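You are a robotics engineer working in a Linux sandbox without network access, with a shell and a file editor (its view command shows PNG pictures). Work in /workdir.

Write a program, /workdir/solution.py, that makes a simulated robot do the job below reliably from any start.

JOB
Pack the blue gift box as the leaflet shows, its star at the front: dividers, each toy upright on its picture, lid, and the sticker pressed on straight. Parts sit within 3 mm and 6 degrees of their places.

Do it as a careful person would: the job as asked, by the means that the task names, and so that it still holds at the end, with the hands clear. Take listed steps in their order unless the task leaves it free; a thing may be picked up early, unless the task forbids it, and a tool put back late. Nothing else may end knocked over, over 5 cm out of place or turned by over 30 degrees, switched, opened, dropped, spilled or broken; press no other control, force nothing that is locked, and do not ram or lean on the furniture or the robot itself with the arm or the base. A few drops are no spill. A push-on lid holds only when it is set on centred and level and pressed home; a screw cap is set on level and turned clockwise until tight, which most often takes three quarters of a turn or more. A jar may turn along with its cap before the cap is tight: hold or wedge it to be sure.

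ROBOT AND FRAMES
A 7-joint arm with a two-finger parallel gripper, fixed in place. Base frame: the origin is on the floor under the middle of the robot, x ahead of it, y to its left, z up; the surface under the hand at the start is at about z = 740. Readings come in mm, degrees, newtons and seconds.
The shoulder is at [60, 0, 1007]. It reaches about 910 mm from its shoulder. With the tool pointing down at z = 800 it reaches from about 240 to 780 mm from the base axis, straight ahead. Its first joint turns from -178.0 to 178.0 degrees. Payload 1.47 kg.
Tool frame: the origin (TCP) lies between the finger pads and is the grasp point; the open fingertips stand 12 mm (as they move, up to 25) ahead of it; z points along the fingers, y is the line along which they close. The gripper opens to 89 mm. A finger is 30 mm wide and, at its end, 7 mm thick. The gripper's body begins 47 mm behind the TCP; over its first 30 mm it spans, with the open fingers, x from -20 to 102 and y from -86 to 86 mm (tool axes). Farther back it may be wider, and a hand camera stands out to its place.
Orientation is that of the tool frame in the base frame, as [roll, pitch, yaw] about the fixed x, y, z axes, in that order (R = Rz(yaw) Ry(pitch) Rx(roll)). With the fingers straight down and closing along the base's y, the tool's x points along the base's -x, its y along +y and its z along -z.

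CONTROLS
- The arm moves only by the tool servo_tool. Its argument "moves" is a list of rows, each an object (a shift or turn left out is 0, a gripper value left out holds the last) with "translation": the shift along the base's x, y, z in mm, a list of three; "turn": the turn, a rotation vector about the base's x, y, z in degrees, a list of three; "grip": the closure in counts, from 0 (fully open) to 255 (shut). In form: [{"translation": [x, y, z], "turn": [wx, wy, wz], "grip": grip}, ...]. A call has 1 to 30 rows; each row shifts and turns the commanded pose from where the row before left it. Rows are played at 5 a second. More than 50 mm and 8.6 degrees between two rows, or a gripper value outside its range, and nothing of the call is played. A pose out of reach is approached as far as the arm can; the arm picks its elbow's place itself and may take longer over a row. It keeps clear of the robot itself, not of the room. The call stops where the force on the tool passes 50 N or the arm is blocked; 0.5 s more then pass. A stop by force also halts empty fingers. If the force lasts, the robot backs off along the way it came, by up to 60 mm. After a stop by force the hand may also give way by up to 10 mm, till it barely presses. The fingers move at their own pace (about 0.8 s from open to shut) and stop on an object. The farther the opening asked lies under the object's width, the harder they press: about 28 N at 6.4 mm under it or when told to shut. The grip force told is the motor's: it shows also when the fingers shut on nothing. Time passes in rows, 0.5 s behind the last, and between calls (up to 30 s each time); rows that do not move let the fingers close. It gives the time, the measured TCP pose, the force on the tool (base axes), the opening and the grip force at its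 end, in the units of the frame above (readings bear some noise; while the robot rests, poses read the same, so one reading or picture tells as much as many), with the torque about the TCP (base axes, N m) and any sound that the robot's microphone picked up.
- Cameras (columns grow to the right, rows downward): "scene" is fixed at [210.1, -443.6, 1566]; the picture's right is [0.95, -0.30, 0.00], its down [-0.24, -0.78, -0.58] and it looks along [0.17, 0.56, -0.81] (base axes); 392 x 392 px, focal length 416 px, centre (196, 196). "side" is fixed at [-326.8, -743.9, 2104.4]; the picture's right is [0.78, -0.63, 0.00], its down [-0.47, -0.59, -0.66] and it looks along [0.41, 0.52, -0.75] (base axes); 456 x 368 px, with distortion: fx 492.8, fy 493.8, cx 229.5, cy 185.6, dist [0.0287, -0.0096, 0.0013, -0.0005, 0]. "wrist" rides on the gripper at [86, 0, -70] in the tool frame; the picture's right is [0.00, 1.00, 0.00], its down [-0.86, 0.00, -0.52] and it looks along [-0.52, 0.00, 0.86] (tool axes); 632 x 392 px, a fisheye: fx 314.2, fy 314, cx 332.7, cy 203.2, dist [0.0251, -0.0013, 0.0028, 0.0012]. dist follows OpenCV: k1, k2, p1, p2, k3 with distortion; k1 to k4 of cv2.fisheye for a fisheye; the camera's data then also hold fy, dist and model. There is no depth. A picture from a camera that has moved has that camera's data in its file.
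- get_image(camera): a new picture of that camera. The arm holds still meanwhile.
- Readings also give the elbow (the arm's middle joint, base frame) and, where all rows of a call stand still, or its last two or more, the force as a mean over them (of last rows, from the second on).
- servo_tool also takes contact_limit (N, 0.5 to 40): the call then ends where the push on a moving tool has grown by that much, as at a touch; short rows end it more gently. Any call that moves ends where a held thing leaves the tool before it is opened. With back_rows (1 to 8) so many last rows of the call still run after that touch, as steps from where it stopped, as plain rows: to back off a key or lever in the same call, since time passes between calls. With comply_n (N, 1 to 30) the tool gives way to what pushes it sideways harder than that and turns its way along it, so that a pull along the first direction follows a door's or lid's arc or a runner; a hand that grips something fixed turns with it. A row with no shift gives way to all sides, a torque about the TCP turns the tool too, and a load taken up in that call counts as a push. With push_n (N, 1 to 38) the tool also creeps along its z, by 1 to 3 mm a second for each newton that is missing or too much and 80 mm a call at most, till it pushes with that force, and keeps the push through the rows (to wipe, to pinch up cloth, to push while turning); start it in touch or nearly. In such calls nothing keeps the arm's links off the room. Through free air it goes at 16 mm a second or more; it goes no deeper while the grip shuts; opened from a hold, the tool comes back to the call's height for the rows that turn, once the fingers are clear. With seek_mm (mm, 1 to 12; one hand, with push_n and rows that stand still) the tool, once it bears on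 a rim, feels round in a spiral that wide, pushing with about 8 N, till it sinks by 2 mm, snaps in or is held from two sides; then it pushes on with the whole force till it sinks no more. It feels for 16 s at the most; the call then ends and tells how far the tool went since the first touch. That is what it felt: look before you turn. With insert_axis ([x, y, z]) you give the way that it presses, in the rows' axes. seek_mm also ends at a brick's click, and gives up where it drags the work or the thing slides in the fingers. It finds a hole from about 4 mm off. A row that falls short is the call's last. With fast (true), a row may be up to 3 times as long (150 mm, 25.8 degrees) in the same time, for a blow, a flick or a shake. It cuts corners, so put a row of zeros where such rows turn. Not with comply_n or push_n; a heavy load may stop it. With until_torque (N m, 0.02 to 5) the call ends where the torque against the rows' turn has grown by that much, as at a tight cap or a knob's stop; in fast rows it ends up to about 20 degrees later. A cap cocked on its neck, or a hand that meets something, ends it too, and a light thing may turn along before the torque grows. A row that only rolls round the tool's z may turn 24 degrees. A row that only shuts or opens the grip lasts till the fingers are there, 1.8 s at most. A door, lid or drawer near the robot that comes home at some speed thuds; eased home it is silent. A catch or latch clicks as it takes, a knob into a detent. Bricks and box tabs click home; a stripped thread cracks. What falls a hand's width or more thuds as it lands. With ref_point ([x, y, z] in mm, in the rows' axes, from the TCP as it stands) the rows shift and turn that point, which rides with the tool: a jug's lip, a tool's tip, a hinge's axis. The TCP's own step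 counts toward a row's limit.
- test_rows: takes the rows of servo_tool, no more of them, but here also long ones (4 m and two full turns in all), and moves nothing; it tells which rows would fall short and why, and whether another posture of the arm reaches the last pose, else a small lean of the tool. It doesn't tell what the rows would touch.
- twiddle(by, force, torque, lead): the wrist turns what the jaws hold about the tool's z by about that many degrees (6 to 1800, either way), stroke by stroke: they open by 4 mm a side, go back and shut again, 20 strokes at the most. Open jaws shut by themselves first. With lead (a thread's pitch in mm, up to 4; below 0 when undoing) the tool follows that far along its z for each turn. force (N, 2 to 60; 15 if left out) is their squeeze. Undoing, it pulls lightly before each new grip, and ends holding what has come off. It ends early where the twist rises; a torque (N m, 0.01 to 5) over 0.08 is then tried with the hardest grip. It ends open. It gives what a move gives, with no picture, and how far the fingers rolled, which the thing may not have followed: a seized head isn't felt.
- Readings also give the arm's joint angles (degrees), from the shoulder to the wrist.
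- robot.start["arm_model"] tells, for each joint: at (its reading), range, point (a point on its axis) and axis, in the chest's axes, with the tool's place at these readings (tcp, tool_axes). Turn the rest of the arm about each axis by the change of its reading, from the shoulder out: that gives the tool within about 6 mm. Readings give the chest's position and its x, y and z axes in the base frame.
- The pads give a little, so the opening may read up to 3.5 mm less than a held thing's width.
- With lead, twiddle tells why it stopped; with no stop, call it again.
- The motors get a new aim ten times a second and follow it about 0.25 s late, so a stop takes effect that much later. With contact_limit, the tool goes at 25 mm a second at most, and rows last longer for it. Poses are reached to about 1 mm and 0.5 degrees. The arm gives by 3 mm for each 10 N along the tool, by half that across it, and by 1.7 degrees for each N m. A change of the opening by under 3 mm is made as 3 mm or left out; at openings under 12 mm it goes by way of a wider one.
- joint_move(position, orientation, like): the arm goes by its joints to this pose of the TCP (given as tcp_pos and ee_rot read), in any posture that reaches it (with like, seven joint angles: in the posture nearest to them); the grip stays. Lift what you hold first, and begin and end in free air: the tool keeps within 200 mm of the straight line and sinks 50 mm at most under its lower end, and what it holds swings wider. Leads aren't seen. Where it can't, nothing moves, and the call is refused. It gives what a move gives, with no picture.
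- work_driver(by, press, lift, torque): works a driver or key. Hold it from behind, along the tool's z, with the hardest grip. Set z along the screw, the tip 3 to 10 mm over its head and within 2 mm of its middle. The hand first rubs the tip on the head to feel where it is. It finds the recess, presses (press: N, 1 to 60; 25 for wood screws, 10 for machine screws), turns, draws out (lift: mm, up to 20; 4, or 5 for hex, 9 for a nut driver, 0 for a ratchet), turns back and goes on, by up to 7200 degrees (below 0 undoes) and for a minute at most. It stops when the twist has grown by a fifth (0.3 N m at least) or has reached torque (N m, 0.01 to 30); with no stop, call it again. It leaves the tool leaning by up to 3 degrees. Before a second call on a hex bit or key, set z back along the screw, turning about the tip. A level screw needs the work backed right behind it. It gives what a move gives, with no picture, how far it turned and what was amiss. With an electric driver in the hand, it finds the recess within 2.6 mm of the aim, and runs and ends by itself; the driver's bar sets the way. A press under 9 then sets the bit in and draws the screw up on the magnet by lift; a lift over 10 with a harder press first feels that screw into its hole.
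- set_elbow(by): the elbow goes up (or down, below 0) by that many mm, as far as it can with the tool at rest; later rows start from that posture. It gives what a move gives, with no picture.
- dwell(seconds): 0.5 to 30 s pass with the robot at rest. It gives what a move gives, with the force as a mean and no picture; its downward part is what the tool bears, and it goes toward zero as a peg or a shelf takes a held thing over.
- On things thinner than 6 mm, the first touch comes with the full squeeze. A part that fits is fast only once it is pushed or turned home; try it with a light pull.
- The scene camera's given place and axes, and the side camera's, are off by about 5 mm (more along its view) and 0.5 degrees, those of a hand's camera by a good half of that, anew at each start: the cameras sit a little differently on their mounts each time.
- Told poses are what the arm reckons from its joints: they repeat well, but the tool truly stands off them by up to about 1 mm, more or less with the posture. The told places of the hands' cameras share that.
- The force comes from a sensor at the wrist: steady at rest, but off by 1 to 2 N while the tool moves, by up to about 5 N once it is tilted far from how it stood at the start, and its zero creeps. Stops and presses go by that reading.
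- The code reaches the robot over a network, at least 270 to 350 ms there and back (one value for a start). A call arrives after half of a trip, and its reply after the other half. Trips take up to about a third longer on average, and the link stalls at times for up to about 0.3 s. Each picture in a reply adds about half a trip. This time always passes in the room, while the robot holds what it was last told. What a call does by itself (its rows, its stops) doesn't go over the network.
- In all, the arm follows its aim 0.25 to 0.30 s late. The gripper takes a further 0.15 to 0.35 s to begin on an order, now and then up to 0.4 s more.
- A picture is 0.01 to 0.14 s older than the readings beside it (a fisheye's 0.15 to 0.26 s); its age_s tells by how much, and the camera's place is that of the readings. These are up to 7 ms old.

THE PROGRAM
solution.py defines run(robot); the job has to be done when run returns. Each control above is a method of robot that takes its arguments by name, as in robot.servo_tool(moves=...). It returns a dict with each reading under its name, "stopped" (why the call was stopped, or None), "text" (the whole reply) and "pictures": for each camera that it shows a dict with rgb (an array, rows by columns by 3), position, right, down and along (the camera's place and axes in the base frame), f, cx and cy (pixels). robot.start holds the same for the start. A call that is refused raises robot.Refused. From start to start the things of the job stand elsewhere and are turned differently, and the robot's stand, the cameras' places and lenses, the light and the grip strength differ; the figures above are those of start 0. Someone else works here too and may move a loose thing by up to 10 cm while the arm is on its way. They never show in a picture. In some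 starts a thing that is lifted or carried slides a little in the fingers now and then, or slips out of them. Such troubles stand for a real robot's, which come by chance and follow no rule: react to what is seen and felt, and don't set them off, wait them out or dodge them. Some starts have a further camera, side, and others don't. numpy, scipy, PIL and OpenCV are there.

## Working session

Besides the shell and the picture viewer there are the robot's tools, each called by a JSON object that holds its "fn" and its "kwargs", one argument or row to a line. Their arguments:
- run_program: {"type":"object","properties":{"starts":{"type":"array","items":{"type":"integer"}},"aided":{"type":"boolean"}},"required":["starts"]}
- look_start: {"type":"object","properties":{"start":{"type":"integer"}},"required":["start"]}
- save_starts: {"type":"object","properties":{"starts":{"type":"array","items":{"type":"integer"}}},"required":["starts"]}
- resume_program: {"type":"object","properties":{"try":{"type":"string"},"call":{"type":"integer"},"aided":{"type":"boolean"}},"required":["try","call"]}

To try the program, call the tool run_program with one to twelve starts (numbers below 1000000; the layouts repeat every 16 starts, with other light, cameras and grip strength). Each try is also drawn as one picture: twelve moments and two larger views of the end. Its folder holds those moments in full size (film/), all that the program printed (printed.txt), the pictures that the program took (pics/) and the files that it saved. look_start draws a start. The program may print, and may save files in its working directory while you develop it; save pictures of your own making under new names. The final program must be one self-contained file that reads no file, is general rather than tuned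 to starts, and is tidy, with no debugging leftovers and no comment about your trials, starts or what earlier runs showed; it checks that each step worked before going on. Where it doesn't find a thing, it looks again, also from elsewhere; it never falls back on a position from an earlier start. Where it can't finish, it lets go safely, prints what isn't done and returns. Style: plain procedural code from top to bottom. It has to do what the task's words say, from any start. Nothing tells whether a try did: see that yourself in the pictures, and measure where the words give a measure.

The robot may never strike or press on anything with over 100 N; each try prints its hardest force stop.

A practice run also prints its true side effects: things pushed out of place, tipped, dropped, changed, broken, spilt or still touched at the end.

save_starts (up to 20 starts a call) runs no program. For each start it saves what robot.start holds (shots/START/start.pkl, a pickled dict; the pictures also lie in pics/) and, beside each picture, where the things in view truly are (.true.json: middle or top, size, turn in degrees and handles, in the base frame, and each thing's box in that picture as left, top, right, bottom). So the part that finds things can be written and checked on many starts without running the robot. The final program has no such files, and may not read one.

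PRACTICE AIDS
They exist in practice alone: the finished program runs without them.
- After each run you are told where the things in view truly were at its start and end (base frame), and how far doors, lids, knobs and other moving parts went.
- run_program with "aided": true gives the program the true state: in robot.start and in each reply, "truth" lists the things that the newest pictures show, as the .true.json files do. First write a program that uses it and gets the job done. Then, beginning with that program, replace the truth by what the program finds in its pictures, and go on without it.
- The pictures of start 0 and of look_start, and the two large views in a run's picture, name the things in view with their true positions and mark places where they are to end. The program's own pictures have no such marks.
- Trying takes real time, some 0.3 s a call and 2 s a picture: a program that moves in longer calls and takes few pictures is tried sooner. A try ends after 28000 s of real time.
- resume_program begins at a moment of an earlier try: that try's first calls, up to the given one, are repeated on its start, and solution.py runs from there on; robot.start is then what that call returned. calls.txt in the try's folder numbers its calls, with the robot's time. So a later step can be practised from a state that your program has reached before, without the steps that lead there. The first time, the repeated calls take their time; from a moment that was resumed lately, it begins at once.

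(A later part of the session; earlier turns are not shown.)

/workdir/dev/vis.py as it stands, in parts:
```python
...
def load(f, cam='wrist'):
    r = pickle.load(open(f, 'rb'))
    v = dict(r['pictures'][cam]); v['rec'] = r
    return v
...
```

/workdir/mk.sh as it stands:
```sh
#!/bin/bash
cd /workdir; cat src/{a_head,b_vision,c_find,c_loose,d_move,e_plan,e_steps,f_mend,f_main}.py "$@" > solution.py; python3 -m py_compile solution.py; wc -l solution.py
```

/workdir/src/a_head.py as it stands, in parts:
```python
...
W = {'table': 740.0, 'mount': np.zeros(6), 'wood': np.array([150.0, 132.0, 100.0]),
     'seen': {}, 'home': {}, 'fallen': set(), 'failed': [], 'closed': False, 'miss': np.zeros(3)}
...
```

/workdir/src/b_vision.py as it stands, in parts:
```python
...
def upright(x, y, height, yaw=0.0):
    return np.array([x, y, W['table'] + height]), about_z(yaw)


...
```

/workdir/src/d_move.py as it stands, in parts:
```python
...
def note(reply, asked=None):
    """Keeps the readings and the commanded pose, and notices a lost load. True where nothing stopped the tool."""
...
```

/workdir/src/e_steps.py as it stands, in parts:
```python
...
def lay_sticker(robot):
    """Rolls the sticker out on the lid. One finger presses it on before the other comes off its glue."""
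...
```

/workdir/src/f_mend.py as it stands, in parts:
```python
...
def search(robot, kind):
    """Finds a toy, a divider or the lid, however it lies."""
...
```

{"fn": "resume_program", "kwargs": {
  "try": "074_start1005",
  "call": 454,
  "aided": true
}}

```text
start 1005: the program ran to its end; ended at 869 s after 2 calls; force stops 0; side effects: tb label is still touched; picture: runs/075_start1005/film.png
truly, at the start (base frame, mm): toy gift box middle [286.0, 537.0, 771.0], turned 44.0 degrees; long divider middle [33.0, 543.0, 763.0], turned -43.0 degrees; short divider middle [10.0, 518.0, 763.0], turned -43.0 degrees; long divider middle [79.0, 593.0, 763.0], turned -43.0 degrees; short divider middle [56.0, 568.0, 763.0], turned -43.0 degrees; wooden skittle middle [358.0, 306.0, 766.0], turned -52.0 degrees; wooden tree middle [538.0, 307.0, 766.0], turned -19.0 degrees; wooden rocket middle [269.0, 336.0, 766.0], turned -1.0 degrees; wooden bell middle [470.0, 278.0, 766.0], turned -95.0 degrees; wooden lighthouse middle [222.0, 635.0, 766.0], turned 43.0 degrees; wooden toadstool middle [299.0, 216.0, 766.0], turned -40.0 degrees; wooden drum middle [95.0, 436.0, 763.0], turned -35.0 degrees; wooden cupcake middle [473.0, 182.0, 766.0], turned 99.0 degrees; wooden tower middle [383.0, 450.0, 766.0], turned -86.0 degrees; ribboned lid middle [111.0, 735.0, 762.0], turned -43.0 degrees; gift sticker middle [540.0, 411.0, 816.0], turned -30.0 degrees
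truly, at the end (base frame, mm): toy gift box middle [287.0, 547.0, 771.0], turned 44.0 degrees; long divider middle [270.0, 564.0, 762.0], turned -136.0 degrees; short divider middle [267.0, 527.0, 762.0], turned -46.0 degrees; long divider middle [304.0, 529.0, 762.0], turned -136.0 degrees; short divider middle [307.0, 566.0, 762.0], turned -46.0 degrees; wooden skittle middle [214.0, 544.0, 770.0], turned 38.0 degrees; wooden tree middle [253.0, 583.0, 770.0], turned 86.0 degrees; wooden rocket middle [293.0, 621.0, 770.0], turned 73.0 degrees; wooden bell middle [247.0, 509.0, 770.0], turned -80.0 degrees; wooden lighthouse middle [286.0, 547.0, 770.0], turned 43.0 degrees; wooden toadstool middle [326.0, 586.0, 770.0], turned -40.0 degrees; wooden drum middle [282.0, 473.0, 767.0], turned 10.0 degrees; wooden cupcake middle [321.0, 512.0, 770.0], turned -156.0 degrees; wooden tower middle [361.0, 549.0, 770.0], turned -12.0 degrees; ribboned lid middle [287.0, 547.0, 806.0], turned -136.0 degrees; gift sticker middle [472.0, 431.0, 917.0], turned -10.0 degrees
[26.8, 66.1, 74.7, 27.0, 115.6, -91.8, -96.1] [514.1, 374.7, 972.7] [-167.1, -0.1, -30.0] [281.0, 169.1, 1112.9]
flip 180 [517.9 372.6 979.9] [-170.    0.  -30.] 69.1415387483095
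target [347.3 560.9 910.2] [-170.    0.   44.] 18.880639005220075 560.2151861233016
servo_tool 13 [502.4, 385.4, 972.3] [-167.5, -0.3, -25.3] [27.2, 67.7, 82.8, 28.3, 108.5, -93.8, -98.0] None time_s: 867.2
tcp_pos: [502.4, 385.4, 972.3]
ee_rot: [-167.5, -0.3, -25.3]
contact_force: [-0.1, -0.1, 0.0]
wrist_torque: [0.04, -0.01, -0.01]
width: 0.3
grasp_force: 21.1
joint angles: [27.2, 67.7, 8
servo_tool 9 [466.8, 423.1, 957.0] [-167.9, -0.6, -10.1] [33.2, 70.1, 85.2, 25.3, 106.7, -94.4, -109.8] None time_s: 868.7
tcp_pos: [466.8, 423.1, 957.0]
ee_rot: [-167.9, -0.6, -10.1]
contact_force: [-0.1, -0.2, -0.3]
wrist_torque: [0.05, -0.01, -0.01]
width: 0.3
grasp_force: 20.7
joint angles: [33.2, 70.1, 
T 0 the arm fell short
GAVE UP the arm fell short
cpu 0 pics 0
```

```bash
cd /workdir; cat > dev/pr2.py <<'E'


def run(robot):
    note(robot.start)
    print(robot.start['joint angles'], robot.start['tcp_pos'], robot.start['ee_rot'], robot.start['elbow'])
    W['seen']['box'] = upright(287, 547, 0, 44); W['closed'] = True
    W['seen']['sticker'] = upright(540, 411, 75.5, -30)
    lay_sticker(robot)
E
./mk.sh dev/pr2.py dev/dbg.py; python3 - <<'E'
import pickle
S=pickle.load(open('/workdir/shots/0/start.pkl','rb')); print(S['arm_model'])
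E
```

```text
2029 solution.py
{'at': [44.99, 0.2, 1.03, 99.27, 0.01, 80.53, -134.03], 'range': [[-175.0, 175.0], [-116.0, 118.0], [-175.0, 175.0], [-3.0, 181.0], [-175.0, 175.0], [-95.0, 178.0], [-175.0, 175.0]], 'point': [[60.0, 0.0, 0.0], [60.0, 0.0, 0.0], [60.7, 0.7, 293.0], [97.2, 38.5, 292.8], [340.6, 290.8, 312.9], [340.6, 290.8, 312.9], [393.4, 345.4, 215.9]], 'axis': [[0.0, 0.0, 1.0], [-0.707, 0.7073, 0.0], [0.0025, 0.0025, 1.0], [-0.7195, 0.6945, 0.0001], [0.685, 0.7097, -0.1646], [-0.7195, 0.6945, 0.0002], [-0.0001, 0.0001, -1.0]], 'slides': [False, False, False, False, False, False, False], 'tcp': [393.4, 345.5, 66.1], 'tool_axes': [[-1.0, -0.0007, 0.0001], [-0.0007, 1.0, 0.0001], [-0.0001, 0.0001, -1.0]]}
```

{"fn": "resume_program", "kwargs": {
  "try": "074_start1005",
  "call": 443,
  "aided": true
}}

```text
start 1005: the program ran to its end; ended at 869 s after 14 calls; force stops 0; side effects: tb label is still touched; picture: runs/076_start1005/film.png
truly, at the start (base frame, mm): toy gift box middle [286.0, 537.0, 771.0], turned 44.0 degrees; long divider middle [33.0, 543.0, 763.0], turned -43.0 degrees; short divider middle [10.0, 518.0, 763.0], turned -43.0 degrees; long divider middle [79.0, 593.0, 763.0], turned -43.0 degrees; short divider middle [56.0, 568.0, 763.0], turned -43.0 degrees; wooden skittle middle [358.0, 306.0, 766.0], turned -52.0 degrees; wooden tree middle [538.0, 307.0, 766.0], turned -19.0 degrees; wooden rocket middle [269.0, 336.0, 766.0], turned -1.0 degrees; wooden bell middle [470.0, 278.0, 766.0], turned -95.0 degrees; wooden lighthouse middle [222.0, 635.0, 766.0], turned 43.0 degrees; wooden toadstool middle [299.0, 216.0, 766.0], turned -40.0 degrees; wooden drum middle [95.0, 436.0, 763.0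], turned -35.0 degrees; wooden cupcake middle [473.0, 182.0, 766.0], turned 99.0 degrees; wooden tower middle [383.0, 450.0, 766.0], turned -86.0 degrees; ribboned lid middle [111.0, 735.0, 762.0], turned -43.0 degrees; gift sticker middle [540.0, 411.0, 816.0], turned -30.0 degrees
truly, at the end (base frame, mm): toy gift box middle [287.0, 547.0, 771.0], turned 44.0 degrees; long divider middle [270.0, 564.0, 762.0], turned -136.0 degrees; short divider middle [267.0, 527.0, 762.0], turned -46.0 degrees; long divider middle [304.0, 529.0, 762.0], turned -136.0 degrees; short divider middle [307.0, 566.0, 762.0], turned -46.0 degrees; wooden skittle middle [214.0, 544.0, 770.0], turned 38.0 degrees; wooden tree middle [253.0, 583.0, 770.0], turned 86.0 degrees; wooden rocket middle [293.0, 621.0, 770.0], turned 73.0 degrees; wooden bell middle [247.0, 509.0, 770.0], turned -80.0 degrees; wooden lighthouse middle [286.0, 547.0, 770.0], turned 43.0 degrees; wooden toadstool middle [326.0, 586.0, 770.0], turned -40.0 degrees; wooden drum middle [282.0, 473.0, 767.0], turned 10.0 degrees; wooden cupcake middle [321.0, 512.0, 770.0], turned -156.0 degrees; wooden tower middle [361.0, 549.0, 770.0], turned -12.0 degrees; ribboned lid middle [287.0, 547.0, 806.0], turned -136.0 degrees; gift sticker middle [468.0, 434.0, 918.0], turned -9.0 degrees
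[41.9, 32.1, -2.1, 79.8, 1.2, 68.2, 75.6] [534.4, 403.1, 924.8] [179.9, 0.1, -35.9] [210.0, 132.1, 1226.9]
T 13 the arm fell short
GAVE UP the arm fell short
cpu 0 pics 2
```

```bash
cd /workdir; cut -c1-420 runs/076_start1005/log.txt; grep -l "REFUSED" runs/0[4-7]*/log.txt | wc -l; grep -h "REFUSED" runs/0[5-7]*/log.txt | cut -c1-200 | sed 's/[-0-9.]\+/N/g' | sort | uniq -c
```

```text
 #1 845s move<travel<locate [535.3, 402.3, 925.0] F [-0.1, 0.2, -0.2] w 32.0 q [41, 32, -1, 79, 0, 68, 69]
#2 p000 locate<peel_sticker<lay_sticker 
    refit sticker [541.4 409.2 815.5] [  0.    0.  -30.4] d [ 2.1 -0.9  0. ] q 1.00 TRUE [540.0, 411.0, 816.0] -30.0 tilt 0
 #3 848s grip<open_to<peel_sticker [535.2, 402.4, 924.9] F [-0.2, 0.2, -0.3] w 18.0 q [41, 32, -1, 79, 0, 68, 70]
 #4 850s move<peel_sticker<lay_sticker [514.0, 362.3, 874.1] F [-0.2, 0.3, 0.0] w 18.0 q [0, 20, 43, 125, 75, 0, -6]
 #5 852s move<peel_sticker<lay_sticker [514.4, 361.8, 832.4] F [-0.1, 0.0, 0.0] w 18.0 q [0, 29, 45, 117, 103, -4, -39]
 #6 857s peel_sticker<lay_sticker [526.1, 383.6, 837.7] F [0.0, -0.2, 0.0] w 18.0 q [-7, 41, 59, 111, 98, -16, -42]
 #7 858s grip<peel_sticker<lay_sticker [525.8, 383.7, 837.6] F [0.0, -0.2, -0.1] w 0.3 q [-7, 41, 59, 111, 98, -16, -42]
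 #8 861s move<peel_sticker<lay_sticker [521.2, 377.2, 869.1] F [-0.1, 0.0, -0.6] w 0.3 q [-14, 44, 70, 109, 104, -24, -52]
 #9 863s move<peel_sticker<lay_sticker [520.8, 376.9, 903.5] F [0.1, 0.0, -0.1] w 0.3 q [-17, 47, 77, 105, 109, -31, -59]
  REFUSED joint_move it found no way there; nothing moved {'position': [519.0005377585554, 370.9693141575395, 979.8739918870522], 'orientation': [-170.0, 1.2722218725854067e-14, -30.40068022647335], 'like': [38.94552698158735, 10.0, 0.0, 115.0, 0.0, 60.0, 69.34620720806072]}
 #10 866s move<swing<peel_sticker [517.5, 371.9, 972.9] F [-0.1, 0.1, -0.2] w 0.3 q [27, 67, 77, 24, 112, -92, -97]
#11 p001 peel_sticker<lay_sticker 
    refit sticker None d None q 0.00 TRUE [521.0, 380.0, 933.0] -30.0 tilt 77
 #12 868s carry<travel<locate [508.5, 377.5, 972.6] F [-0.2, -0.1, 0.1] w 0.3 q [30, 67, 76, 19, 112, -94, -101]
 #13 869s move<travel<locate [466.9, 425.0, 957.3] F [-0.2, -0.1, -0.3] w 0.3 q [31, 69, 82, 28, 110, -92, -109]
TROUBLE the arm fell short
23
      1   REFUSED joint_move it found no way there; nothing moved {'position': [N, N, N], 'orientation': [N, N, N], 'li
      1   REFUSED joint_move it found no way there; nothing moved {'position': [N, N, N], 'orientation': [N, N, N], 'like
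     23   REFUSED joint_move it found no way there; nothing moved {'position': [N, N, N], 'orientation': [N, N, N], 'like': [N
      2   REFUSED joint_move it found no way there; nothing moved {'position': [N, N, N], 'orientation': [N, NeN, N], '
```

```bash
cd /workdir; python3 - <<'E'
import glob,re
for f in sorted(glob.glob('runs/*/log.txt')):
    L=open(f).read().split('\n')
    for i,l in enumerate(L):
        if 'REFUSED' in l and int(f[5:8])>=30:
            prev=[x for x in L[:i] if ' q [' in x][-1:]; nxt=[x for x in L[i+1:] if ' q [' in x][:1]
            g=lambda x: (x.split()[2][:28]+' '+re.search(r'\[[^\]]*\]',x).group(0)+' '+x[x.index(' q ['):][:40])
            print(f[5:-8], *[g(x) for x in prev], '=>', *[g(x) for x in nxt])
E
```

```text
031_start200 move<lift<travel [386.4, 239.4, 930.4]  q [43, -17, -2, 144, -16, 43, 57] => move<swing<travel [291.9, -164.6, 928.4]  q [3, -61, -37, 165, -41, 60, 31]
031_start200 grip<open_to<locate [447.9, -96.2, 1059.6]  q [28, -19, -35, 117, -11, 78, 24] => move<swing<travel [294.1, -164.4, 928.8]  q [1, -59, -35, 164, -39, 58, 30]
031_start200 grip<open_to<locate [789.2, 87.0, 1014.5]  q [4, 47, 4, 44, 0, 73, -5] => move<swing<travel [295.3, -164.3, 930.1]  q [-21, -51, -14, 166, -16, 49, 12]
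031_start200 move<travel<survey [157.0, 551.5, 1054.5]  q [90, 17, -7, 81, -7, 82, 94] => move<swing<travel [-131.4, 526.7, 1054.6]  q [106, 17, 9, 80, -13, 83, 97]
031_start200 grip<open_to<locate [592.2, 108.6, 932.4]  q [-1, 16, 8, 102, 14, 62, -100] => move<swing<travel [294.2, -165.5, 928.9]  q [-21, -51, -14, 166, -15, 49, 11]
031_start200 move<travel<survey [157.3, 551.3, 1054.5]  q [90, 17, -8, 81, -7, 82, 94] => move<swing<travel [-132.0, 526.2, 1054.9]  q [107, 17, 9, 81, -12, 82, 97]
031_start200 grip<open_to<locate [592.2, 108.5, 932.1]  q [-1, 16, 8, 102, 14, 62, -100] => move<swing<travel [294.2, -165.2, 928.9]  q [-21, -51, -14, 166, -16, 49, 11]
031_start200 move<travel<survey [157.3, 551.6, 1054.7]  q [91, 17, -8, 81, -7, 82, 94] => move<swing<travel [-131.7, 526.4, 1055.2]  q [107, 17, 8, 81, -13, 83, 97]
031_start200 grip<open_to<locate [592.3, 107.9, 932.0]  q [-1, 16, 8, 102, 14, 62, -100] => move<swing<travel [293.6, -165.2, 929.2]  q [-21, -51, -14, 167, -15, 49, 11]
031_start200 move<travel<survey [157.5, 551.6, 1055.1]  q [90, 17, -7, 81, -7, 82, 94] => move<swing<travel [-131.6, 526.6, 1055.1]  q [106, 17, 9, 80, -13, 83, 97]
031_start201 move<lift<travel [495.6, 152.4, 930.7]  q [20, 0, -7, 124, 18, 55, -95] => move<swing<travel [241.7, -117.5, 930.2]  q [-22, -76, -9, 175, -13, 66, 15]
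031_start202 move<travel<survey [157.3, 551.7, 1055.7]  q [91, 17, -8, 81, -7, 82, 93] => move<swing<travel [-132.1, 525.8, 1054.9]  q [107, 17, 8, 81, -12, 83, 97]
031_start202 move<travel<survey [157.1, 551.6, 1055.3]  q [91, 17, -8, 81, -7, 82, 94] => move<swing<travel [-132.4, 526.0, 1055.3]  q [107, 17, 8, 81, -12, 83, 97]
031_start202 move<travel<survey [157.0, 551.5, 1056.0]  q [91, 17, -8, 81, -7, 82, 93] => move<swing<travel [-131.6, 526.5, 1055.3]  q [107, 17, 8, 81, -12, 83, 97]
031_start202 move<travel<survey [157.4, 551.8, 1055.2]  q [91, 17, -8, 81, -7, 82, 94] => move<swing<travel [-132.4, 526.1, 1055.0]  q [107, 17, 8, 81, -12, 83, 97]
031_start202 move<travel<survey [157.4, 551.6, 1055.2]  q [91, 17, -8, 81, -7, 82, 94] => move<swing<travel [-131.4, 526.5, 1056.0]  q [107, 17, 8, 81, -12, 83, 97]
031_start203 move<lift<travel [314.5, 514.1, 929.8]  q [49, 21, 12, 95, 6, 62, 0] => move<swing<travel [-132.6, 526.4, 1054.3]  q [89, 19, 31, 80, -20, 85, 101]
031_start203 move<lift<travel [313.4, 515.3, 928.2]  q [49, 21, 12, 97, 6, 61, 5] => move<swing<travel [-130.6, 526.0, 1054.6]  q [88, 19, 32, 80, -20, 84, 101]
031_start203 move<lift<travel [314.8, 514.2, 929.6]  q [49, 21, 12, 95, 6, 62, 0] => move<swing<travel [-130.9, 526.8, 1054.7]  q [89, 19, 31, 81, -20, 84, 101]
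031_start203 move<lift<travel [314.8, 514.0, 929.3]  q [49, 21, 11, 96, 6, 62, 0] => move<swing<travel [-130.3, 526.9, 1055.5]  q [89, 19, 31, 80, -19, 84, 101]
031_start203 move<lift<travel [312.6, 515.6, 930.1]  q [48, 21, 13, 97, 5, 60, 5] => move<swing<travel [-131.0, 527.0, 1054.6]  q [88, 19, 32, 80, -20, 84, 102]
031_start203 move<lift<travel [315.1, 514.8, 929.6]  q [49, 21, 12, 95, 6, 62, 0] => move<swing<travel [-131.5, 526.7, 1055.2]  q [89, 19, 31, 80, -20, 85, 101]
031_start204 move<travel<survey [157.2, 551.7, 1055.2]  q [91, 17, -8, 81, -7, 82, 94] => move<swing<travel [-131.7, 526.0, 1055.6]  q [107, 17, 8, 81, -12, 83, 97]
031_start204 move<travel<survey [156.7, 551.1, 1055.0]  q [91, 17, -8, 81, -7, 82, 94] => move<swing<travel [-132.0, 526.7, 1055.8]  q [107, 17, 8, 80, -12, 83, 97]
031_start204 move<travel<survey [157.3, 551.5, 1054.7]  q [91, 17, -9, 81, -7, 82, 94] => move<swing<travel [-132.5, 526.2, 1055.8]  q [107, 17, 8, 80, -12, 83, 97]
031_start204 move<travel<survey [156.7, 551.4, 1055.3]  q [91, 17, -8, 81, -7, 82, 94] => move<swing<travel [-130.9, 526.7, 1055.3]  q [107, 17, 8, 81, -12, 83, 97]
031_start204 move<travel<survey [157.6, 551.7, 1055.2]  q [90, 17, -8, 81, -7, 82, 94] => move<swing<travel [-130.9, 526.6, 1055.3]  q [107, 16, 8, 81, -12, 82, 97]
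032_start210 move<lift [122.8, 622.1, 936.4]  q [71, 26, 12, 90, 2, 56, -51] => move<swing<travel [72.6, 636.3, 971.3]  q [107, 33, -14, 75, -18, 72, 93]
032_start210 move<travel [95.3, 604.9, 970.9]  q [58, 27, 24, 85, 14, 68, -92] => move<swing<travel [17.4, 625.9, 928.8]  q [109, 39, -8, 71, -25, 78, 109]
032_start211 move<travel [93.9, 580.3, 970.3]  q [63, 21, 17, 92, 20, 67, -96] => move<swing<travel [-9.4, 598.8, 928.4]  q [107, 33, 0, 80, -30, 76, 114]
033_start216 move<lift<travel [424.1, -18.1, 930.1]  q [-4, -23, 0, 147, 5, 48, -33] => move<swing<travel [293.6, -164.7, 929.8]  q [-20, -51, -15, 166, -16, 49, 12]
035_start217 move<lift<travel [318.9, -51.0, 929.8]  q [-17, -41, 0, 158, 8, 63, -97] => move<swing<travel [251.1, -55.0, 929.6]  q [-22, -83, 3, 177, 6, 71, -14]
035_start218 move<lift<travel [206.2, 488.8, 930.1]  q [64, 9, 5, 111, 8, 59, -95] => move<swing<travel [-131.9, 526.7, 1053.3]  q [99, 18, 18, 81, -15, 83, 99]
035_start218 move<lift<travel [265.8, 581.3, 929.6]  q [56, 31, 14, 81, 0, 67, -90] => move<swing<travel [-131.1, 526.2, 1054.5]  q [102, 17, 15, 80, -14, 83, 98]
035_start218 move<lift<travel [263.7, 577.6, 928.9]  q [56, 30, 14, 83, 0, 67, -90] => move<swing<travel [-130.2, 526.0, 1054.1]  q [98, 17, 19, 81, -15, 83, 99]
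035_start218 move<lift<travel [205.4, 491.9, 929.4]  q [65, 10, 5, 110, 8, 59, -95] => move<swing<travel [-130.6, 526.8, 1053.9]  q [99, 17, 17, 81, -15, 83, 99]
035_start218 move<lift<travel [260.1, 576.0, 929.2]  q [56, 29, 15, 83, 0, 67, -90] => move<swing<travel [-131.8, 526.7, 1055.7]  q [101, 17, 15, 81, -14, 83, 98]
036_start222 move<travel<survey [156.9, 551.6, 1055.3]  q [91, 17, -8, 81, -7, 82, 94] => move<swing<travel [-132.0, 526.0, 1055.1]  q [107, 17, 8, 81, -12, 83, 97]
036_start222 move<travel<survey [157.1, 551.9, 1055.4]  q [91, 17, -8, 81, -7, 82, 94] => move<swing<travel [-131.5, 526.3, 1055.1]  q [107, 17, 8, 81, -12, 83, 97]
036_start222 move<travel<survey [157.1, 551.4, 1055.0]  q [91, 17, -8, 81, -7, 82, 94] => move<swing<travel [-132.0, 526.6, 1055.2]  q [107, 17, 8, 81, -12, 83, 97]
036_start223 move<lift<travel [410.9, 241.9, 930.6]  q [23, -13, 14, 141, -8, 40, 44] => move<swing<travel [214.7, -25.7, 930.2]  q [8, -102, -9, 178, -15, 90, 22]
036_start223 move<lift<travel [479.2, 233.9, 928.6]  q [34, 0, -10, 125, 18, 49, -76] => move<swing<travel [247.8, -117.0, 929.9]  q [-21, -75, -11, 175, -13, 65, 9]
036_start223 move<lift<travel [361.0, 187.4, 930.5]  q [77, -36, -38, 151, -41, 53, 67] => move<swing<travel [296.8, -81.0, 929.8]  q [33, -85, -43, 167, -53, 83, 40]
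036_start224 move<lift<travel [462.8, 165.9, 929.0]  q [10, -12, 13, 141, -4, 37, 27] => move<swing<travel [285.9, -192.7, 928.7]  q [-23, -48, -17, 165, -19, 48, 19]
036_start224 move<lift<travel [462.1, 221.7, 929.1]  q [22, -7, 9, 135, -10, 39, 38] => move<swing<travel [212.4, 25.2, 930.5]  q [17, -102, -1, 179, -5, 88, 17]
036_start224 move<travel<survey [157.0, 551.4, 1054.5]  q [91, 17, -8, 81, -7, 82, 94] => move<swing<travel [-131.4, 526.7, 1055.4]  q [107, 17, 8, 81, -12, 83, 97]
036_start225 move<travel<survey [157.1, 551.5, 1054.7]  q [90, 17, -7, 81, -7, 82, 94] => move<swing<travel [-131.4, 526.4, 1055.3]  q [107, 17, 9, 80, -13, 83, 97]
036_start225 move<travel<survey [157.0, 551.7, 1055.1]  q [90, 17, -7, 81, -7, 82, 94] => move<swing<travel [-130.7, 526.3, 1054.8]  q [110, 16, 5, 81, -11, 82, 96]
036_start225 move<travel<survey [157.3, 551.5, 1055.0]  q [91, 17, -8, 81, -7, 82, 94] => move<swing<travel [-131.3, 526.6, 1055.6]  q [107, 17, 8, 81, -12, 83, 97]
036_start225 move<travel<survey [157.3, 551.3, 1054.9]  q [91, 17, -8, 81, -7, 82, 94] => move<swing<travel [-131.5, 526.5, 1055.3]  q [107, 17, 8, 80, -12, 83, 97]
036_start225 move<travel<survey [156.8, 551.8, 1055.4]  q [90, 17, -8, 81, -7, 82, 94] => move<swing<travel [-131.8, 526.3, 1055.6]  q [107, 17, 8, 80, -12, 83, 97]
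036_start226 move<travel<views_about [117.7, 644.2, 971.7]  q [94, 37, -10, 64, -1, 78, 86] => move<swing<travel [66.8, 595.3, 971.7]  q [103, 34, -21, 69, 11, 86, 173]
036_start226 move<lift<travel [53.8, 628.5, 926.1]  q [103, 34, -14, 77, 0, 69, 89] => move<swing<travel [38.3, 612.9, 929.0]  q [108, 40, -25, 68, 15, 82, 171]
036_start226 move<travel<views_about [89.0, 632.0, 971.6]  q [95, 33, -7, 70, -4, 75, 87] => move<swing<travel [41.7, 580.4, 971.7]  q [106, 30, -20, 74, 9, 84, 174]
036_start226 move<lift<travel [54.5, 630.9, 930.9]  q [103, 34, -14, 76, 0, 69, 89] => move<swing<travel [38.7, 613.9, 929.2]  q [107, 40, -25, 67, 15, 83, 172]
036_start226 move<travel<views_about [89.4, 632.9, 972.0]  q [96, 33, -8, 71, -3, 75, 87] => move<swing<travel [41.2, 581.0, 972.0]  q [106, 30, -21, 75, 10, 84, 173]
036_start226 move<lift<travel [54.3, 630.1, 928.7]  q [103, 34, -14, 76, 0, 69, 89] => move<swing<travel [38.1, 613.9, 929.3]  q [107, 40, -24, 67, 15, 83, 172]
036_start226 move<travel<views_about [89.9, 633.9, 971.2]  q [96, 33, -9, 70, -3, 75, 87] => move<swing<travel [42.0, 582.0, 971.2]  q [107, 31, -22, 74, 10, 84, 173]
036_start226 move<lift<travel [54.2, 630.1, 929.4]  q [103, 34, -14, 77, 0, 69, 89] => move<swing<travel [39.1, 613.8, 930.0]  q [107, 40, -24, 67, 15, 83, 172]
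036_start226 move<travel<views_about [89.6, 633.2, 971.5]  q [95, 33, -8, 70, -3, 76, 87] => move<swing<travel [42.1, 581.6, 972.4]  q [107, 30, -22, 74, 10, 84, 173]
036_start226 move<lift<travel [54.7, 630.3, 927.5]  q [103, 34, -14, 77, 0, 69, 89] => move<swing<travel [39.1, 614.1, 928.2]  q [107, 40, -24, 67, 15, 82, 172]
036_start226 move<travel<views_about [89.6, 632.8, 973.5]  q [96, 33, -9, 70, -3, 76, 87] => move<swing<travel [41.8, 581.3, 973.2]  q [107, 31, -22, 74, 10, 84, 174]
036_start226 move<lift<travel [55.1, 630.5, 928.4]  q [103, 34, -14, 76, 0, 69, 89] => move<swing<travel [39.6, 614.0, 929.3]  q [107, 40, -25, 67, 15, 83, 172]
036_start226 move<travel<views_about [89.7, 633.0, 972.3]  q [98, 34, -12, 70, 0, 76, 86] => move<swing<travel [41.6, 581.5, 971.6]  q [108, 31, -23, 74, 11, 84, 173]
036_start226 move<lift<travel [54.6, 629.7, 928.1]  q [103, 34, -14, 77, 0, 69, 89] => move<swing<travel [39.3, 613.8, 928.2]  q [107, 40, -25, 68, 15, 82, 171]
036_start226 move<travel<views_about [89.9, 633.7, 970.5]  q [95, 33, -7, 70, -4, 76, 88] => move<swing<travel [41.7, 581.6, 971.3]  q [106, 30, -20, 74, 10, 84, 174]
036_start226 move<lift<travel [55.0, 630.7, 928.6]  q [103, 34, -14, 76, 0, 69, 89] => move<swing<travel [39.6, 613.6, 929.1]  q [107, 40, -25, 67, 15, 83, 172]
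036_start226 move<travel<views_about [88.4, 632.7, 972.4]  q [95, 33, -7, 71, -3, 75, 88] => move<swing<travel [40.0, 581.8, 972.9]  q [106, 31, -20, 73, 9, 85, 174]
036_start226 move<lift<travel [54.6, 630.9, 929.0]  q [102, 34, -13, 76, 0, 69, 89] => move<swing<travel [39.0, 614.1, 928.9]  q [107, 40, -24, 67, 14, 82, 172]
036_start226 move<travel<views_about [90.6, 633.6, 970.3]  q [96, 33, -8, 70, -3, 75, 87] => move<swing<travel [42.4, 582.7, 970.8]  q [107, 31, -22, 74, 10, 84, 173]
036_start226 move<lift<travel [55.4, 630.8, 926.8]  q [103, 34, -14, 77, 0, 68, 89] => move<swing<travel [39.7, 614.6, 929.0]  q [107, 40, -25, 67, 15, 83, 171]
036_start226 move<travel<views_about [90.8, 633.4, 971.0]  q [96, 33, -8, 70, -3, 75, 87] => move<swing<travel [42.4, 582.0, 971.2]  q [107, 31, -22, 74, 10, 84, 173]
036_start226 move<lift<travel [55.2, 631.3, 928.9]  q [102, 34, -13, 76, 0, 69, 89] => move<swing<travel [40.1, 614.5, 930.1]  q [106, 40, -24, 66, 14, 83, 172]
036_start226 move<travel<views_about [90.9, 633.8, 970.5]  q [95, 33, -8, 70, -3, 75, 87] => move<swing<travel [42.9, 581.5, 971.0]  q [106, 31, -21, 74, 10, 84, 173]
036_start226 move<lift<travel [55.2, 632.0, 929.5]  q [102, 34, -13, 76, 0, 69, 89] => move<swing<travel [39.4, 614.9, 930.1]  q [106, 41, -24, 66, 14, 84, 172]
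036_start226 move<travel<views_about [90.6, 634.5, 971.5]  q [98, 34, -12, 69, 0, 76, 86] => move<swing<travel [42.6, 582.1, 972.1]  q [107, 31, -22, 74, 11, 84, 173]
036_start226 move<lift<travel [55.2, 631.5, 928.3]  q [103, 34, -15, 76, 0, 69, 89] => move<swing<travel [40.4, 614.3, 930.0]  q [107, 40, -25, 67, 15, 83, 171]
036_start226 move<travel<views_about [89.0, 634.6, 972.2]  q [95, 33, -7, 69, -4, 76, 88] => move<swing<travel [42.1, 583.1, 972.1]  q [105, 31, -20, 73, 10, 85, 173]
036_start226 move<lift<travel [55.5, 631.2, 927.9]  q [102, 34, -13, 76, 0, 69, 89] => move<swing<travel [39.9, 614.8, 929.0]  q [107, 40, -24, 67, 15, 83, 172]
036_start226 move<travel<views_about [89.5, 634.6, 971.6]  q [96, 33, -8, 70, -3, 75, 87] => move<swing<travel [42.2, 583.1, 972.7]  q [107, 31, -22, 74, 10, 84, 173]
036_start226 move<lift<travel [55.4, 631.4, 929.0]  q [102, 34, -13, 76, 0, 69, 89] => move<swing<travel [39.7, 614.8, 930.1]  q [107, 40, -24, 67, 15, 83, 172]
036_start226 move<travel<views_about [89.5, 633.2, 971.7]  q [95, 33, -7, 71, -4, 75, 88] => move<swing<travel [41.9, 582.0, 971.8]  q [106, 31, -20, 74, 10, 84, 173]
036_start226 move<lift<travel [55.4, 630.6, 927.8]  q [103, 34, -14, 76, 0, 69, 89] => move<swing<travel [40.4, 614.3, 929.1]  q [107, 40, -25, 67, 15, 83, 171]
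036_start226 move<travel<views_about [90.5, 633.8, 971.8]  q [95, 33, -8, 70, -3, 75, 88] => move<swing<travel [42.1, 582.6, 971.7]  q [106, 31, -21, 73, 10, 85, 174]
036_start226 move<lift<travel [55.4, 631.9, 928.5]  q [103, 35, -15, 76, 0, 69, 89] => move<swing<travel [39.5, 614.2, 928.5]  q [108, 40, -25, 67, 15, 83, 171]
036_start226 move<travel<views_about [90.5, 634.3, 972.0]  q [94, 33, -7, 70, -4, 75, 88] => move<swing<travel [42.3, 582.8, 972.7]  q [105, 31, -20, 73, 9, 84, 174]
036_start226 move<lift<travel [55.8, 632.0, 928.2]  q [102, 34, -13, 76, 0, 69, 89] => move<swing<travel [40.4, 615.0, 929.2]  q [106, 40, -23, 66, 14, 83, 172]
036_start226 move<travel<views_about [90.7, 634.4, 971.9]  q [98, 34, -12, 70, -1, 75, 86] => move<swing<travel [43.1, 582.1, 972.0]  q [107, 31, -22, 74, 11, 84, 173]
036_start226 move<lift<travel [56.7, 631.4, 929.4]  q [103, 34, -14, 76, 0, 69, 89] => move<swing<travel [40.7, 614.9, 929.0]  q [107, 40, -25, 67, 15, 83, 171]
036_start226 move<travel<views_about [90.1, 634.5, 971.8]  q [95, 33, -8, 70, -3, 75, 88] => move<swing<travel [42.8, 582.9, 971.7]  q [106, 31, -21, 74, 10, 84, 173]
036_start226 move<lift<travel [56.1, 632.0, 927.9]  q [102, 34, -13, 76, 0, 69, 89] => move<swing<travel [40.5, 614.8, 930.4]  q [106, 40, -24, 66, 14, 83, 172]
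036_start226 move<travel<views_about [90.6, 634.4, 972.5]  q [95, 33, -7, 70, -4, 75, 88] => move<swing<travel [41.8, 583.1, 971.9]  q [106, 31, -20, 73, 9, 84, 174]
< truncated lines 94-153 >
...29.8]  q [45, 91, 117, 92, -89, 125, -175]
039_start226 move<travel<views_about [27.9, 529.3, 929.8]  q [45, 91, 117, 92, -89, 125, -175] => move<swing<travel [-196.1, 566.3, 930.4]  q [71, 90, 116, 74, -90, 110, -55]
039_start230 move<lift<travel [440.4, 529.7, 928.9]  q [38, 56, 40, 44, -31, 95, -168] => move<swing<travel [229.8, 527.7, 974.4]  q [31, 84, 119, 79, -89, 128, -175]
039_start230 move<lift<travel [447.3, 526.4, 928.5]  q [38, 57, 39, 42, -30, 95, -169] => move<swing<travel [234.5, 525.8, 974.1]  q [30, 84, 118, 79, -88, 127, -175]
039_start230 move<lift<travel [232.0, 423.8, 928.9]  q [27, 7, 42, 114, -5, 67, -175] => move<swing<travel [33.5, 480.2, 996.9]  q [47, 92, 129, 96, -87, 138, -175]
039_start232 move<lift<travel [198.7, 414.5, 929.7]  q [61, -3, 6, 127, 10, 56, -97] => move<swing<travel [210.7, 396.8, 929.2]  q [164, -31, -85, 120, -30, 73, -155]
039_start232 move<lift<travel [324.9, 522.1, 929.7]  q [87, 35, -34, 78, 18, 80, 168] => move<swing<travel [-131.0, 525.3, 1055.3]  q [105, 17, 10, 81, -13, 83, 97]
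039_start232 move<lift<travel [173.3, 416.4, 930.4]  q [69, -4, 1, 128, 9, 56, -96] => move<swing<travel [185.8, 400.8, 930.5]  q [-20, 11, 96, 122, -11, 67, -170]
039_start232 move<lift<travel [198.5, 414.3, 929.9]  q [65, -3, 2, 127, 9, 56, -97] => move<swing<travel [211.1, 397.2, 930.7]  q [164, -31, -85, 120, -30, 74, -155]
039_start232 move<lift<travel [102.8, 575.5, 929.0]  q [107, 32, -29, 81, 14, 78, 170] => move<swing<travel [-132.6, 526.0, 1055.1]  q [110, 17, 5, 81, -11, 82, 96]
039_start232 move<lift<travel [199.1, 414.9, 929.6]  q [64, -3, 3, 127, 10, 56, -97] => move<swing<travel [211.2, 396.4, 929.8]  q [164, -32, -84, 120, -31, 74, -154]
039_start232 move<lift<travel [67.5, 622.0, 929.3]  q [73, 32, 18, 79, -2, 68, -88] => move<swing<travel [83.3, 609.2, 929.6]  q [67, 41, 32, 69, -19, 83, -169]
039_start232 move<lift<travel [83.6, 608.1, 930.6]  q [68, 40, 30, 69, -18, 83, -170] => move<swing<travel [13.7, 581.1, 971.3]  q [56, 79, 112, 70, -87, 123, -175]
039_start232 move<lift<travel [189.0, 412.2, 929.7]  q [71, -4, -2, 128, 9, 56, -96] => move<swing<travel [200.9, 394.5, 930.2]  q [-20, 18, 95, 122, -18, 68, -164]
039_start232 move<lift<travel [65.0, 628.2, 930.1]  q [81, 33, 6, 77, 4, 69, -92] => move<swing<travel [81.9, 614.9, 929.6]  q [75, 40, 19, 67, -12, 83, -173]
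039_start232 move<lift<travel [81.6, 615.1, 929.1]  q [75, 40, 20, 67, -12, 82, -173] => move<swing<travel [14.1, 586.5, 969.7]  q [57, 79, 112, 68, -87, 122, -175]
039_start232 move<lift<travel [158.5, 417.1, 929.7]  q [75, -5, -2, 129, 9, 56, -96] => move<swing<travel [171.0, 400.6, 930.6]  q [149, -6, -72, 123, -6, 66, -175]
039_start232 move<lift<travel [198.3, 414.3, 929.8]  q [71, -3, -3, 127, 9, 56, -96] => move<swing<travel [210.6, 396.4, 930.1]  q [164, -31, -84, 120, -30, 73, -155]
039_start232 move<lift<travel [323.7, 521.3, 929.8]  q [87, 35, -34, 79, 18, 79, 168] => move<swing<travel [-132.2, 526.6, 1053.3]  q [107, 17, 8, 81, -12, 82, 96]
039_start233 move<travel<survey [157.3, 551.5, 1054.0]  q [90, 17, -7, 81, -7, 82, 94] => move<swing<travel [-131.2, 526.5, 1054.7]  q [106, 17, 9, 81, -13, 83, 97]
039_start233 move<lift<travel [195.7, 415.2, 929.6]  q [70, -3, -2, 127, 9, 56, -96] => move<swing<travel [204.4, 397.0, 930.3]  q [164, -31, -84, 120, -30, 73, -155]
039_start233 move<travel<survey [157.2, 551.1, 1054.4]  q [90, 17, -8, 81, -7, 82, 94] => move<swing<travel [-132.2, 526.0, 1055.0]  q [107, 17, 8, 81, -12, 83, 97]
039_start233 move<lift<travel [79.9, 540.6, 928.7]  q [105, 23, -20, 93, 8, 73, 174] => move<swing<travel [-104.7, 527.2, 1038.1]  q [114, 16, -4, 84, -8, 81, 106] STOP 1
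039_start233 move<lift<travel [196.0, 414.9, 928.5]  q [67, -3, 0, 127, 9, 56, -97] => move<swing<travel [206.0, 396.9, 930.2]  q [164, -31, -84, 120, -30, 74, -155]
039_start233 move<lift<travel [172.8, 329.9, 930.0]  q [43, -16, 26, 137, 7, 65, 173] => move<swing<travel [-132.6, 527.1, 1053.6]  q [77, 22, 47, 80, -26, 86, 105]
039_start234 move<travel<views_about [-111.9, 528.5, 977.7]  q [84, 26, 30, 83, -12, 82, -171] => move<swing<travel [-156.4, 555.7, 962.5]  q [74, 77, 108, 67, -84, 119, -175]
039_start234 move<travel<views_about [-155.5, 555.6, 962.2]  q [73, 77, 108, 67, -84, 119, -175] => move<swing<travel [-155.6, 555.6, 962.2]  q [73, 77, 108, 67, -84, 119, -175]
039_start234 move<travel<views_about [-155.6, 555.6, 962.2]  q [73, 77, 108, 67, -84, 119, -175] => move<swing<travel [-272.2, 605.3, 928.7]  q [93, 78, 101, 39, -83, 103, -71]
039_start234 move<lift<travel [-0.8, 601.5, 928.9]  q [70, 41, 40, 71, -24, 83, -166] => move<swing<travel [-142.8, 552.7, 929.2]  q [98, 22, 28, 104, -59, 63, 21]
039_start234 move<travel<views_about [-107.5, 528.2, 978.0]  q [85, 25, 28, 83, -11, 82, -172] => move<swing<travel [-153.1, 557.0, 960.8]  q [74, 79, 110, 67, -87, 121, -175]
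039_start234 move<travel<views_about [-153.9, 555.9, 961.0]  q [74, 79, 110, 67, -87, 121, -175] => move<swing<travel [-153.9, 555.9, 961.1]  q [74, 79, 110, 67, -87, 121, -175]
039_start234 move<travel<views_about [-153.9, 555.9, 961.1]  q [74, 79, 110, 67, -87, 121, -175] => move<swing<travel [-276.3, 603.7, 929.0]  q [94, 80, 106, 40, -87, 105, -70]
039_start234 move<lift<travel [-45.3, 411.0, 928.4]  q [15, 13, 92, 122, -13, 67, -168] => move<swing<travel [-88.6, 469.1, 991.0]  q [64, 94, 132, 94, -91, 141, -175]
039_start234 move<lift<travel [280.8, 453.2, 928.9]  q [44, 15, 22, 103, -5, 69, -175] => move<swing<travel [48.8, 533.3, 927.9]  q [43, 90, 116, 91, -88, 124, -175]
039_start234 move<travel<views_about [48.8, 533.2, 928.2]  q [43, 89, 116, 91, -88, 124, -175] => move<swing<travel [48.8, 533.2, 928.1]  q [43, 89, 116, 91, -88, 124, -175]
039_start234 move<lift<travel [-210.6, 594.8, 927.5]  q [95, 61, 55, 42, -44, 99, -165] => move<swing<travel [-203.0, 590.1, 928.5]  q [89, 78, 104, 46, -90, 116, -175]
039_start234 move<travel<views_about [-204.1, 588.3, 928.9]  q [88, 78, 104, 47, -90, 116, -175] => move<swing<travel [-202.9, 588.1, 927.3]  q [88, 78, 104, 48, -90, 116, -175]
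039_start234 move<travel<views_about [-202.7, 586.8, 927.7]  q [87, 78, 104, 50, -89, 115, -175] => move<swing<travel [-203.5, 562.1, 929.0]  q [70, 88, 113, 75, -87, 108, -55]
039_start234 move<travel<views_about [-112.5, 526.8, 978.3]  q [85, 25, 30, 83, -11, 82, -172] => move<swing<travel [-139.1, 558.4, 961.7]  q [71, 78, 109, 68, -85, 119, -175]
039_start234 move<travel<views_about [-139.8, 558.0, 961.9]  q [72, 78, 109, 68, -84, 119, -175] => move<swing<travel [-139.8, 558.0, 961.8]  q [72, 78, 109, 68, -84, 119, -175]
041_start1000 swing<travel<locate [488.2, 43.4, 930.1]  q [5, -14, 0, 143, 0, 35, 0] => move<swing<travel [291.0, -166.7, 930.0]  q [-20, -52, -15, 166, -17, 50, 13]
043_start237 peel_sticker<lay_sticker [499.0, 334.0, 963.4]  q [-31, 45, 91, 109, 118, -37, -67] => move<swing<peel_sticker [519.3, 367.4, 968.5]  q [26, 66, 75, 26, 115, -92, -97]
043_start240 peel_sticker<lay_sticker [525.2, -100.1, 963.8]  q [-176, 16, 165, 154, 9, 0, 74] => move<swing<peel_sticker [567.5, -105.5, 969.6]  q [-157, -2, 144, 116, 3, 51, 82]
046_start258 move<travel<views_about [12.1, 648.5, 983.2]  q [84, 38, 11, 61, 1, 80, -86] => move<swing<travel [65.0, 596.7, 982.8]  q [74, 35, 23, 66, -12, 88, -173]
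046_start259 move<travel<views_about [47.0, 642.2, 977.3]  q [82, 36, 9, 65, 2, 78, -87] => move<swing<travel [90.5, 594.3, 977.6]  q [73, 34, 21, 68, -11, 87, -174]
046_start259 move<lift<travel [193.6, 551.4, 929.5]  q [99, 30, -30, 85, 14, 76, 170] => move<swing<travel [190.7, 559.1, 929.3]  q [118, 35, -54, 89, 28, 73, 175]
046_start259 move<travel<views_about [27.3, 628.8, 977.5]  q [82, 32, 11, 71, 1, 76, -87] => move<swing<travel [71.8, 582.1, 977.7]  q [72, 31, 24, 73, -11, 85, -173]
046_start259 move<lift<travel [28.6, 603.2, 929.0]  q [82, 28, 10, 86, 3, 66, -91] => move<swing<travel [41.1, 592.2, 929.2]  q [75, 34, 23, 76, -12, 79, -172]
046_start259 move<lift<travel [7.9, 585.0, 929.4]  q [81, 25, 13, 91, 2, 64, -91] => move<swing<travel [20.4, 574.5, 929.8]  q [76, 30, 23, 82, -11, 77, -173]
049_start264 move<lift<travel [302.2, 357.1, 929.7]  q [50, -4, 1, 128, 9, 56, -97] => move<swing<travel [311.6, 339.3, 929.8]  q [149, -39, -82, 120, -37, 78, -150]
049_start264 move<travel<views_about [380.9, 95.1, 973.6]  q [13, -27, -1, 142, 7, 64, -89] => move<swing<travel [345.1, 37.4, 972.9]  q [27, -31, -17, 142, -8, 76, -172]
049_start264 move<travel<views_about [333.3, 139.4, 974.0]  q [23, -33, -2, 146, 7, 66, -88] => move<swing<travel [308.2, 77.2, 974.5]  q [40, -38, -19, 146, -10, 78, -169]
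049_start264 move<travel<views_about [333.9, 141.0, 973.6]  q [23, -33, -1, 146, 7, 66, -88] => move<swing<travel [308.5, 77.3, 973.8]  q [40, -38, -19, 145, -10, 78, -169]
049_start264 move<lift<travel [389.2, 239.9, 930.3]  q [58, -17, -18, 143, -22, 44, 60] => move<swing<travel [294.1, -162.1, 930.2]  q [14, -68, -44, 163, -50, 69, 38]
049_start265 move<travel<survey [-87.1, 404.2, 1054.9]  q [102, -9, 1, 112, 10, 77, -98] => move<swing<travel [-118.9, 488.9, 1054.7]  q [70, 76, 124, 74, -83, 136, -174]
049_start265 move<travel<survey [156.7, 551.9, 1054.9]  q [91, 17, -9, 81, -7, 82, 94] => move<swing<travel [-131.4, 526.5, 1055.1]  q [108, 17, 7, 80, -12, 83, 97]
049_start265 move<travel<survey [157.3, 551.4, 1054.9]  q [91, 17, -8, 81, -7, 82, 93] => move<swing<travel [-132.0, 526.4, 1056.0]  q [107, 17, 8, 80, -12, 83, 97]
049_start265 move<travel<survey [-87.1, 403.6, 1054.9]  q [101, -9, 2, 113, 10, 77, -97] => move<swing<travel [-118.6, 489.5, 1053.9]  q [70, 76, 124, 74, -83, 136, -175]
049_start266 move<travel<views_about [244.1, 458.5, 980.6]  q [56, 3, 8, 110, 8, 65, -90] => move<swing<travel [266.2, 392.0, 980.5]  q [-14, 48, 101, 109, -43, 92, -145]
049_start266 move<travel<views_about [295.4, 422.5, 980.3]  q [52, 1, 4, 112, 8, 65, -91] => move<swing<travel [308.2, 353.8, 979.8]  q [-24, 48, 103, 111, -42, 91, -144]
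049_start267 move<lift<travel [260.0, 490.5, 929.9]  q [84, 20, -19, 96, 6, 72, 174] => move<swing<travel [-131.8, 526.7, 1054.4]  q [104, 17, 11, 81, -13, 83, 97]
049_start267 move<lift<travel [342.3, 321.1, 929.5]  q [50, -5, -5, 129, 8, 56, -96] => move<swing<travel [345.0, 301.8, 929.3]  q [142, -42, -80, 121, -39, 80, -147]
050_start268 move<travel<survey [156.9, 551.4, 1055.0]  q [91, 17, -9, 81, -7, 82, 93] => move<swing<travel [-131.7, 526.2, 1054.6]  q [107, 17, 8, 81, -12, 83, 97]
050_start268 move<travel<views_about [302.8, 119.4, 979.9]  q [20, -42, 0, 150, 8, 71, -88] => move<swing<travel [270.1, 56.8, 979.7]  q [41, -49, -19, 150, -13, 85, -164]
050_start268 move<lift<travel [274.2, 88.0, 930.0]  q [17, -49, -2, 162, 6, 67, -94] => move<swing<travel [266.4, 67.8, 929.2]  q [39, -47, -19, 158, -13, 75, -166]
050_start270 move<lift<travel [11.6, 498.4, 929.2]  q [115, 14, -22, 104, 5, 69, 175] => move<swing<travel [9.4, 502.4, 929.6]  q [143, 21, -53, 104, 16, 70, 175]
050_start270 move<lift<travel [425.4, 387.6, 929.3]  q [63, 21, -19, 95, 6, 72, 175] => move<swing<travel [-131.9, 525.9, 1055.3]  q [100, 17, 17, 81, -15, 83, 98]
050_start271 move<lift<travel [404.5, 470.8, 929.4]  q [79, 35, -35, 79, 19, 79, 168] => move<swing<travel [-131.1, 526.9, 1054.6]  q [109, 17, 6, 80, -12, 83, 96]
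050_start271 move<lift<travel [515.4, 383.2, 930.1]  q [65, 38, -37, 75, 21, 81, 167] => move<swing<travel [-131.9, 526.7, 1056.0]  q [110, 17, 5, 80, -11, 83, 96]
050_start271 move<lift<travel [387.4, 299.4, 929.8]  q [96, 5, -56, 117, 5, 66, 175] => move<swing<travel [-72.9, 500.1, 1040.8]  q [131, 10, -24, 93, -5, 80, 106]
050_start271 move<lift<travel [388.7, 297.8, 930.2]  q [95, 5, -54, 118, 4, 66, 175] => move<swing<travel [-71.7, 500.6, 1040.1]  q [131, 10, -25, 93, -5, 79, 105]
050_start271 move<lift<travel [387.4, 298.9, 930.4]  q [96, 5, -55, 118, 4, 66, 175] => move<swing<travel [-73.6, 501.3, 1040.8]  q [132, 10, -25, 92, -5, 79, 105]
051_start272 move<lift<travel [470.0, 157.7, 929.5]  q [23, -12, -1, 141, -8, 37, 25] => move<swing<travel [279.7, -198.5, 929.3]  q [-16, -50, -25, 164, -27, 51, 20]
051_start274 move<travel<survey [157.5, 551.3, 1054.9]  q [91, 17, -9, 81, -7, 82, 93] => move<swing<travel [-131.1, 526.4, 1055.4]  q [108, 17, 7, 81, -12, 83, 97]
051_start274 move<travel<survey [156.8, 551.4, 1055.2]  q [91, 17, -8, 81, -7, 82, 94] => move<swing<travel [-131.8, 526.3, 1055.4]  q [107, 17, 8, 80, -12, 83, 97]
051_start274 move<travel<survey [157.4, 551.6, 1055.2]  q [91, 17, -9, 81, -7, 82, 93] => move<swing<travel [-131.4, 526.5, 1055.1]  q [107, 17, 7, 81, -12, 83, 97]
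051_start274 move<travel<survey [156.5, 551.5, 1055.1]  q [91, 17, -9, 81, -7, 82, 94] => move<swing<travel [-131.3, 526.5, 1055.4]  q [107, 17, 8, 81, -12, 82, 97]
051_start274 move<travel<survey [157.2, 551.6, 1055.2]  q [91, 17, -8, 81, -7, 82, 94] => move<swing<travel [-131.7, 526.1, 1055.2]  q [107, 17, 8, 81, -12, 83, 97]
059_start276 move<lift<travel [320.5, 352.5, 929.4]  q [51, -3, -1, 127, 9, 56, -98] => move<swing<travel [324.4, 341.0, 930.4]  q [150, -37, -85, 118, -35, 77, -151]
059_start276 move<lift<travel [320.4, 353.0, 929.7]  q [48, -3, 2, 127, 9, 56, -97] => move<swing<travel [324.5, 341.3, 930.2]  q [150, -37, -85, 118, -35, 76, -151]
059_start278 move<travel<survey [157.2, 551.6, 1054.9]  q [90, 17, -8, 81, -7, 82, 93] => move<swing<travel [-132.0, 526.3, 1055.1]  q [107, 17, 8, 81, -12, 83, 97]
059_start280 move<lift<travel [393.8, 202.2, 929.1]  q [33, -22, -1, 150, -3, 37, 8] => move<swing<travel [290.2, -166.0, 928.9]  q [-14, -53, -22, 166, -24, 52, 16]
059_start281 move<lift<travel [311.5, -70.4, 930.2]  q [23, -41, -34, 151, -20, 73, -159] => move<swing<travel [256.7, -66.3, 929.7]  q [-21, -79, 0, 176, 3, 68, -13]
061_start283 move<peel_sticker<lay_sticke [507.3, 300.0, 903.0]  q [-19, 13, 65, 135, 71, -13, 14] => move<swing<peel_sticker [501.9, 296.1, 979.8]  q [1, 5, 32, 112, -2, 53, 85]
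061_start287 move<lift<travel [403.7, 246.6, 930.5]  q [24, -14, 14, 141, -9, 41, 47] => move<swing<travel [216.0, -12.3, 929.3]  q [13, -101, -7, 178, -14, 89, 27]
061_start287 move<lift<travel [405.8, 302.0, 930.1]  q [56, -6, -11, 133, -17, 43, 58] => move<swing<travel [248.9, -108.6, 929.8]  q [11, -87, -33, 172, -42, 82, 38]
070_start292 move<peel_sticker<lay_sticke [451.5, 378.3, 903.5]  q [90, 11, -56, 137, -55, -12, -32] => move<swing<peel_sticker [446.8, 374.1, 979.5]  q [65, 5, -21, 111, 1, 53, -86]
073_start296 move<peel_sticker<lay_sticke [556.6, -22.9, 903.1]  q [-99, -12, 84, 146, -60, -16, -27] => move<swing<peel_sticker [549.5, -22.5, 979.2]  q [-33, -4, 30, 121, 1, 51, -86]
076_start1005 move<peel_sticker<lay_sticke [520.8, 376.9, 903.5]  q [-17, 47, 77, 105, 109, -31, -59] => move<swing<peel_sticker [517.5, 371.9, 972.9]  q [27, 67, 77, 24, 112, -92, -97]
```

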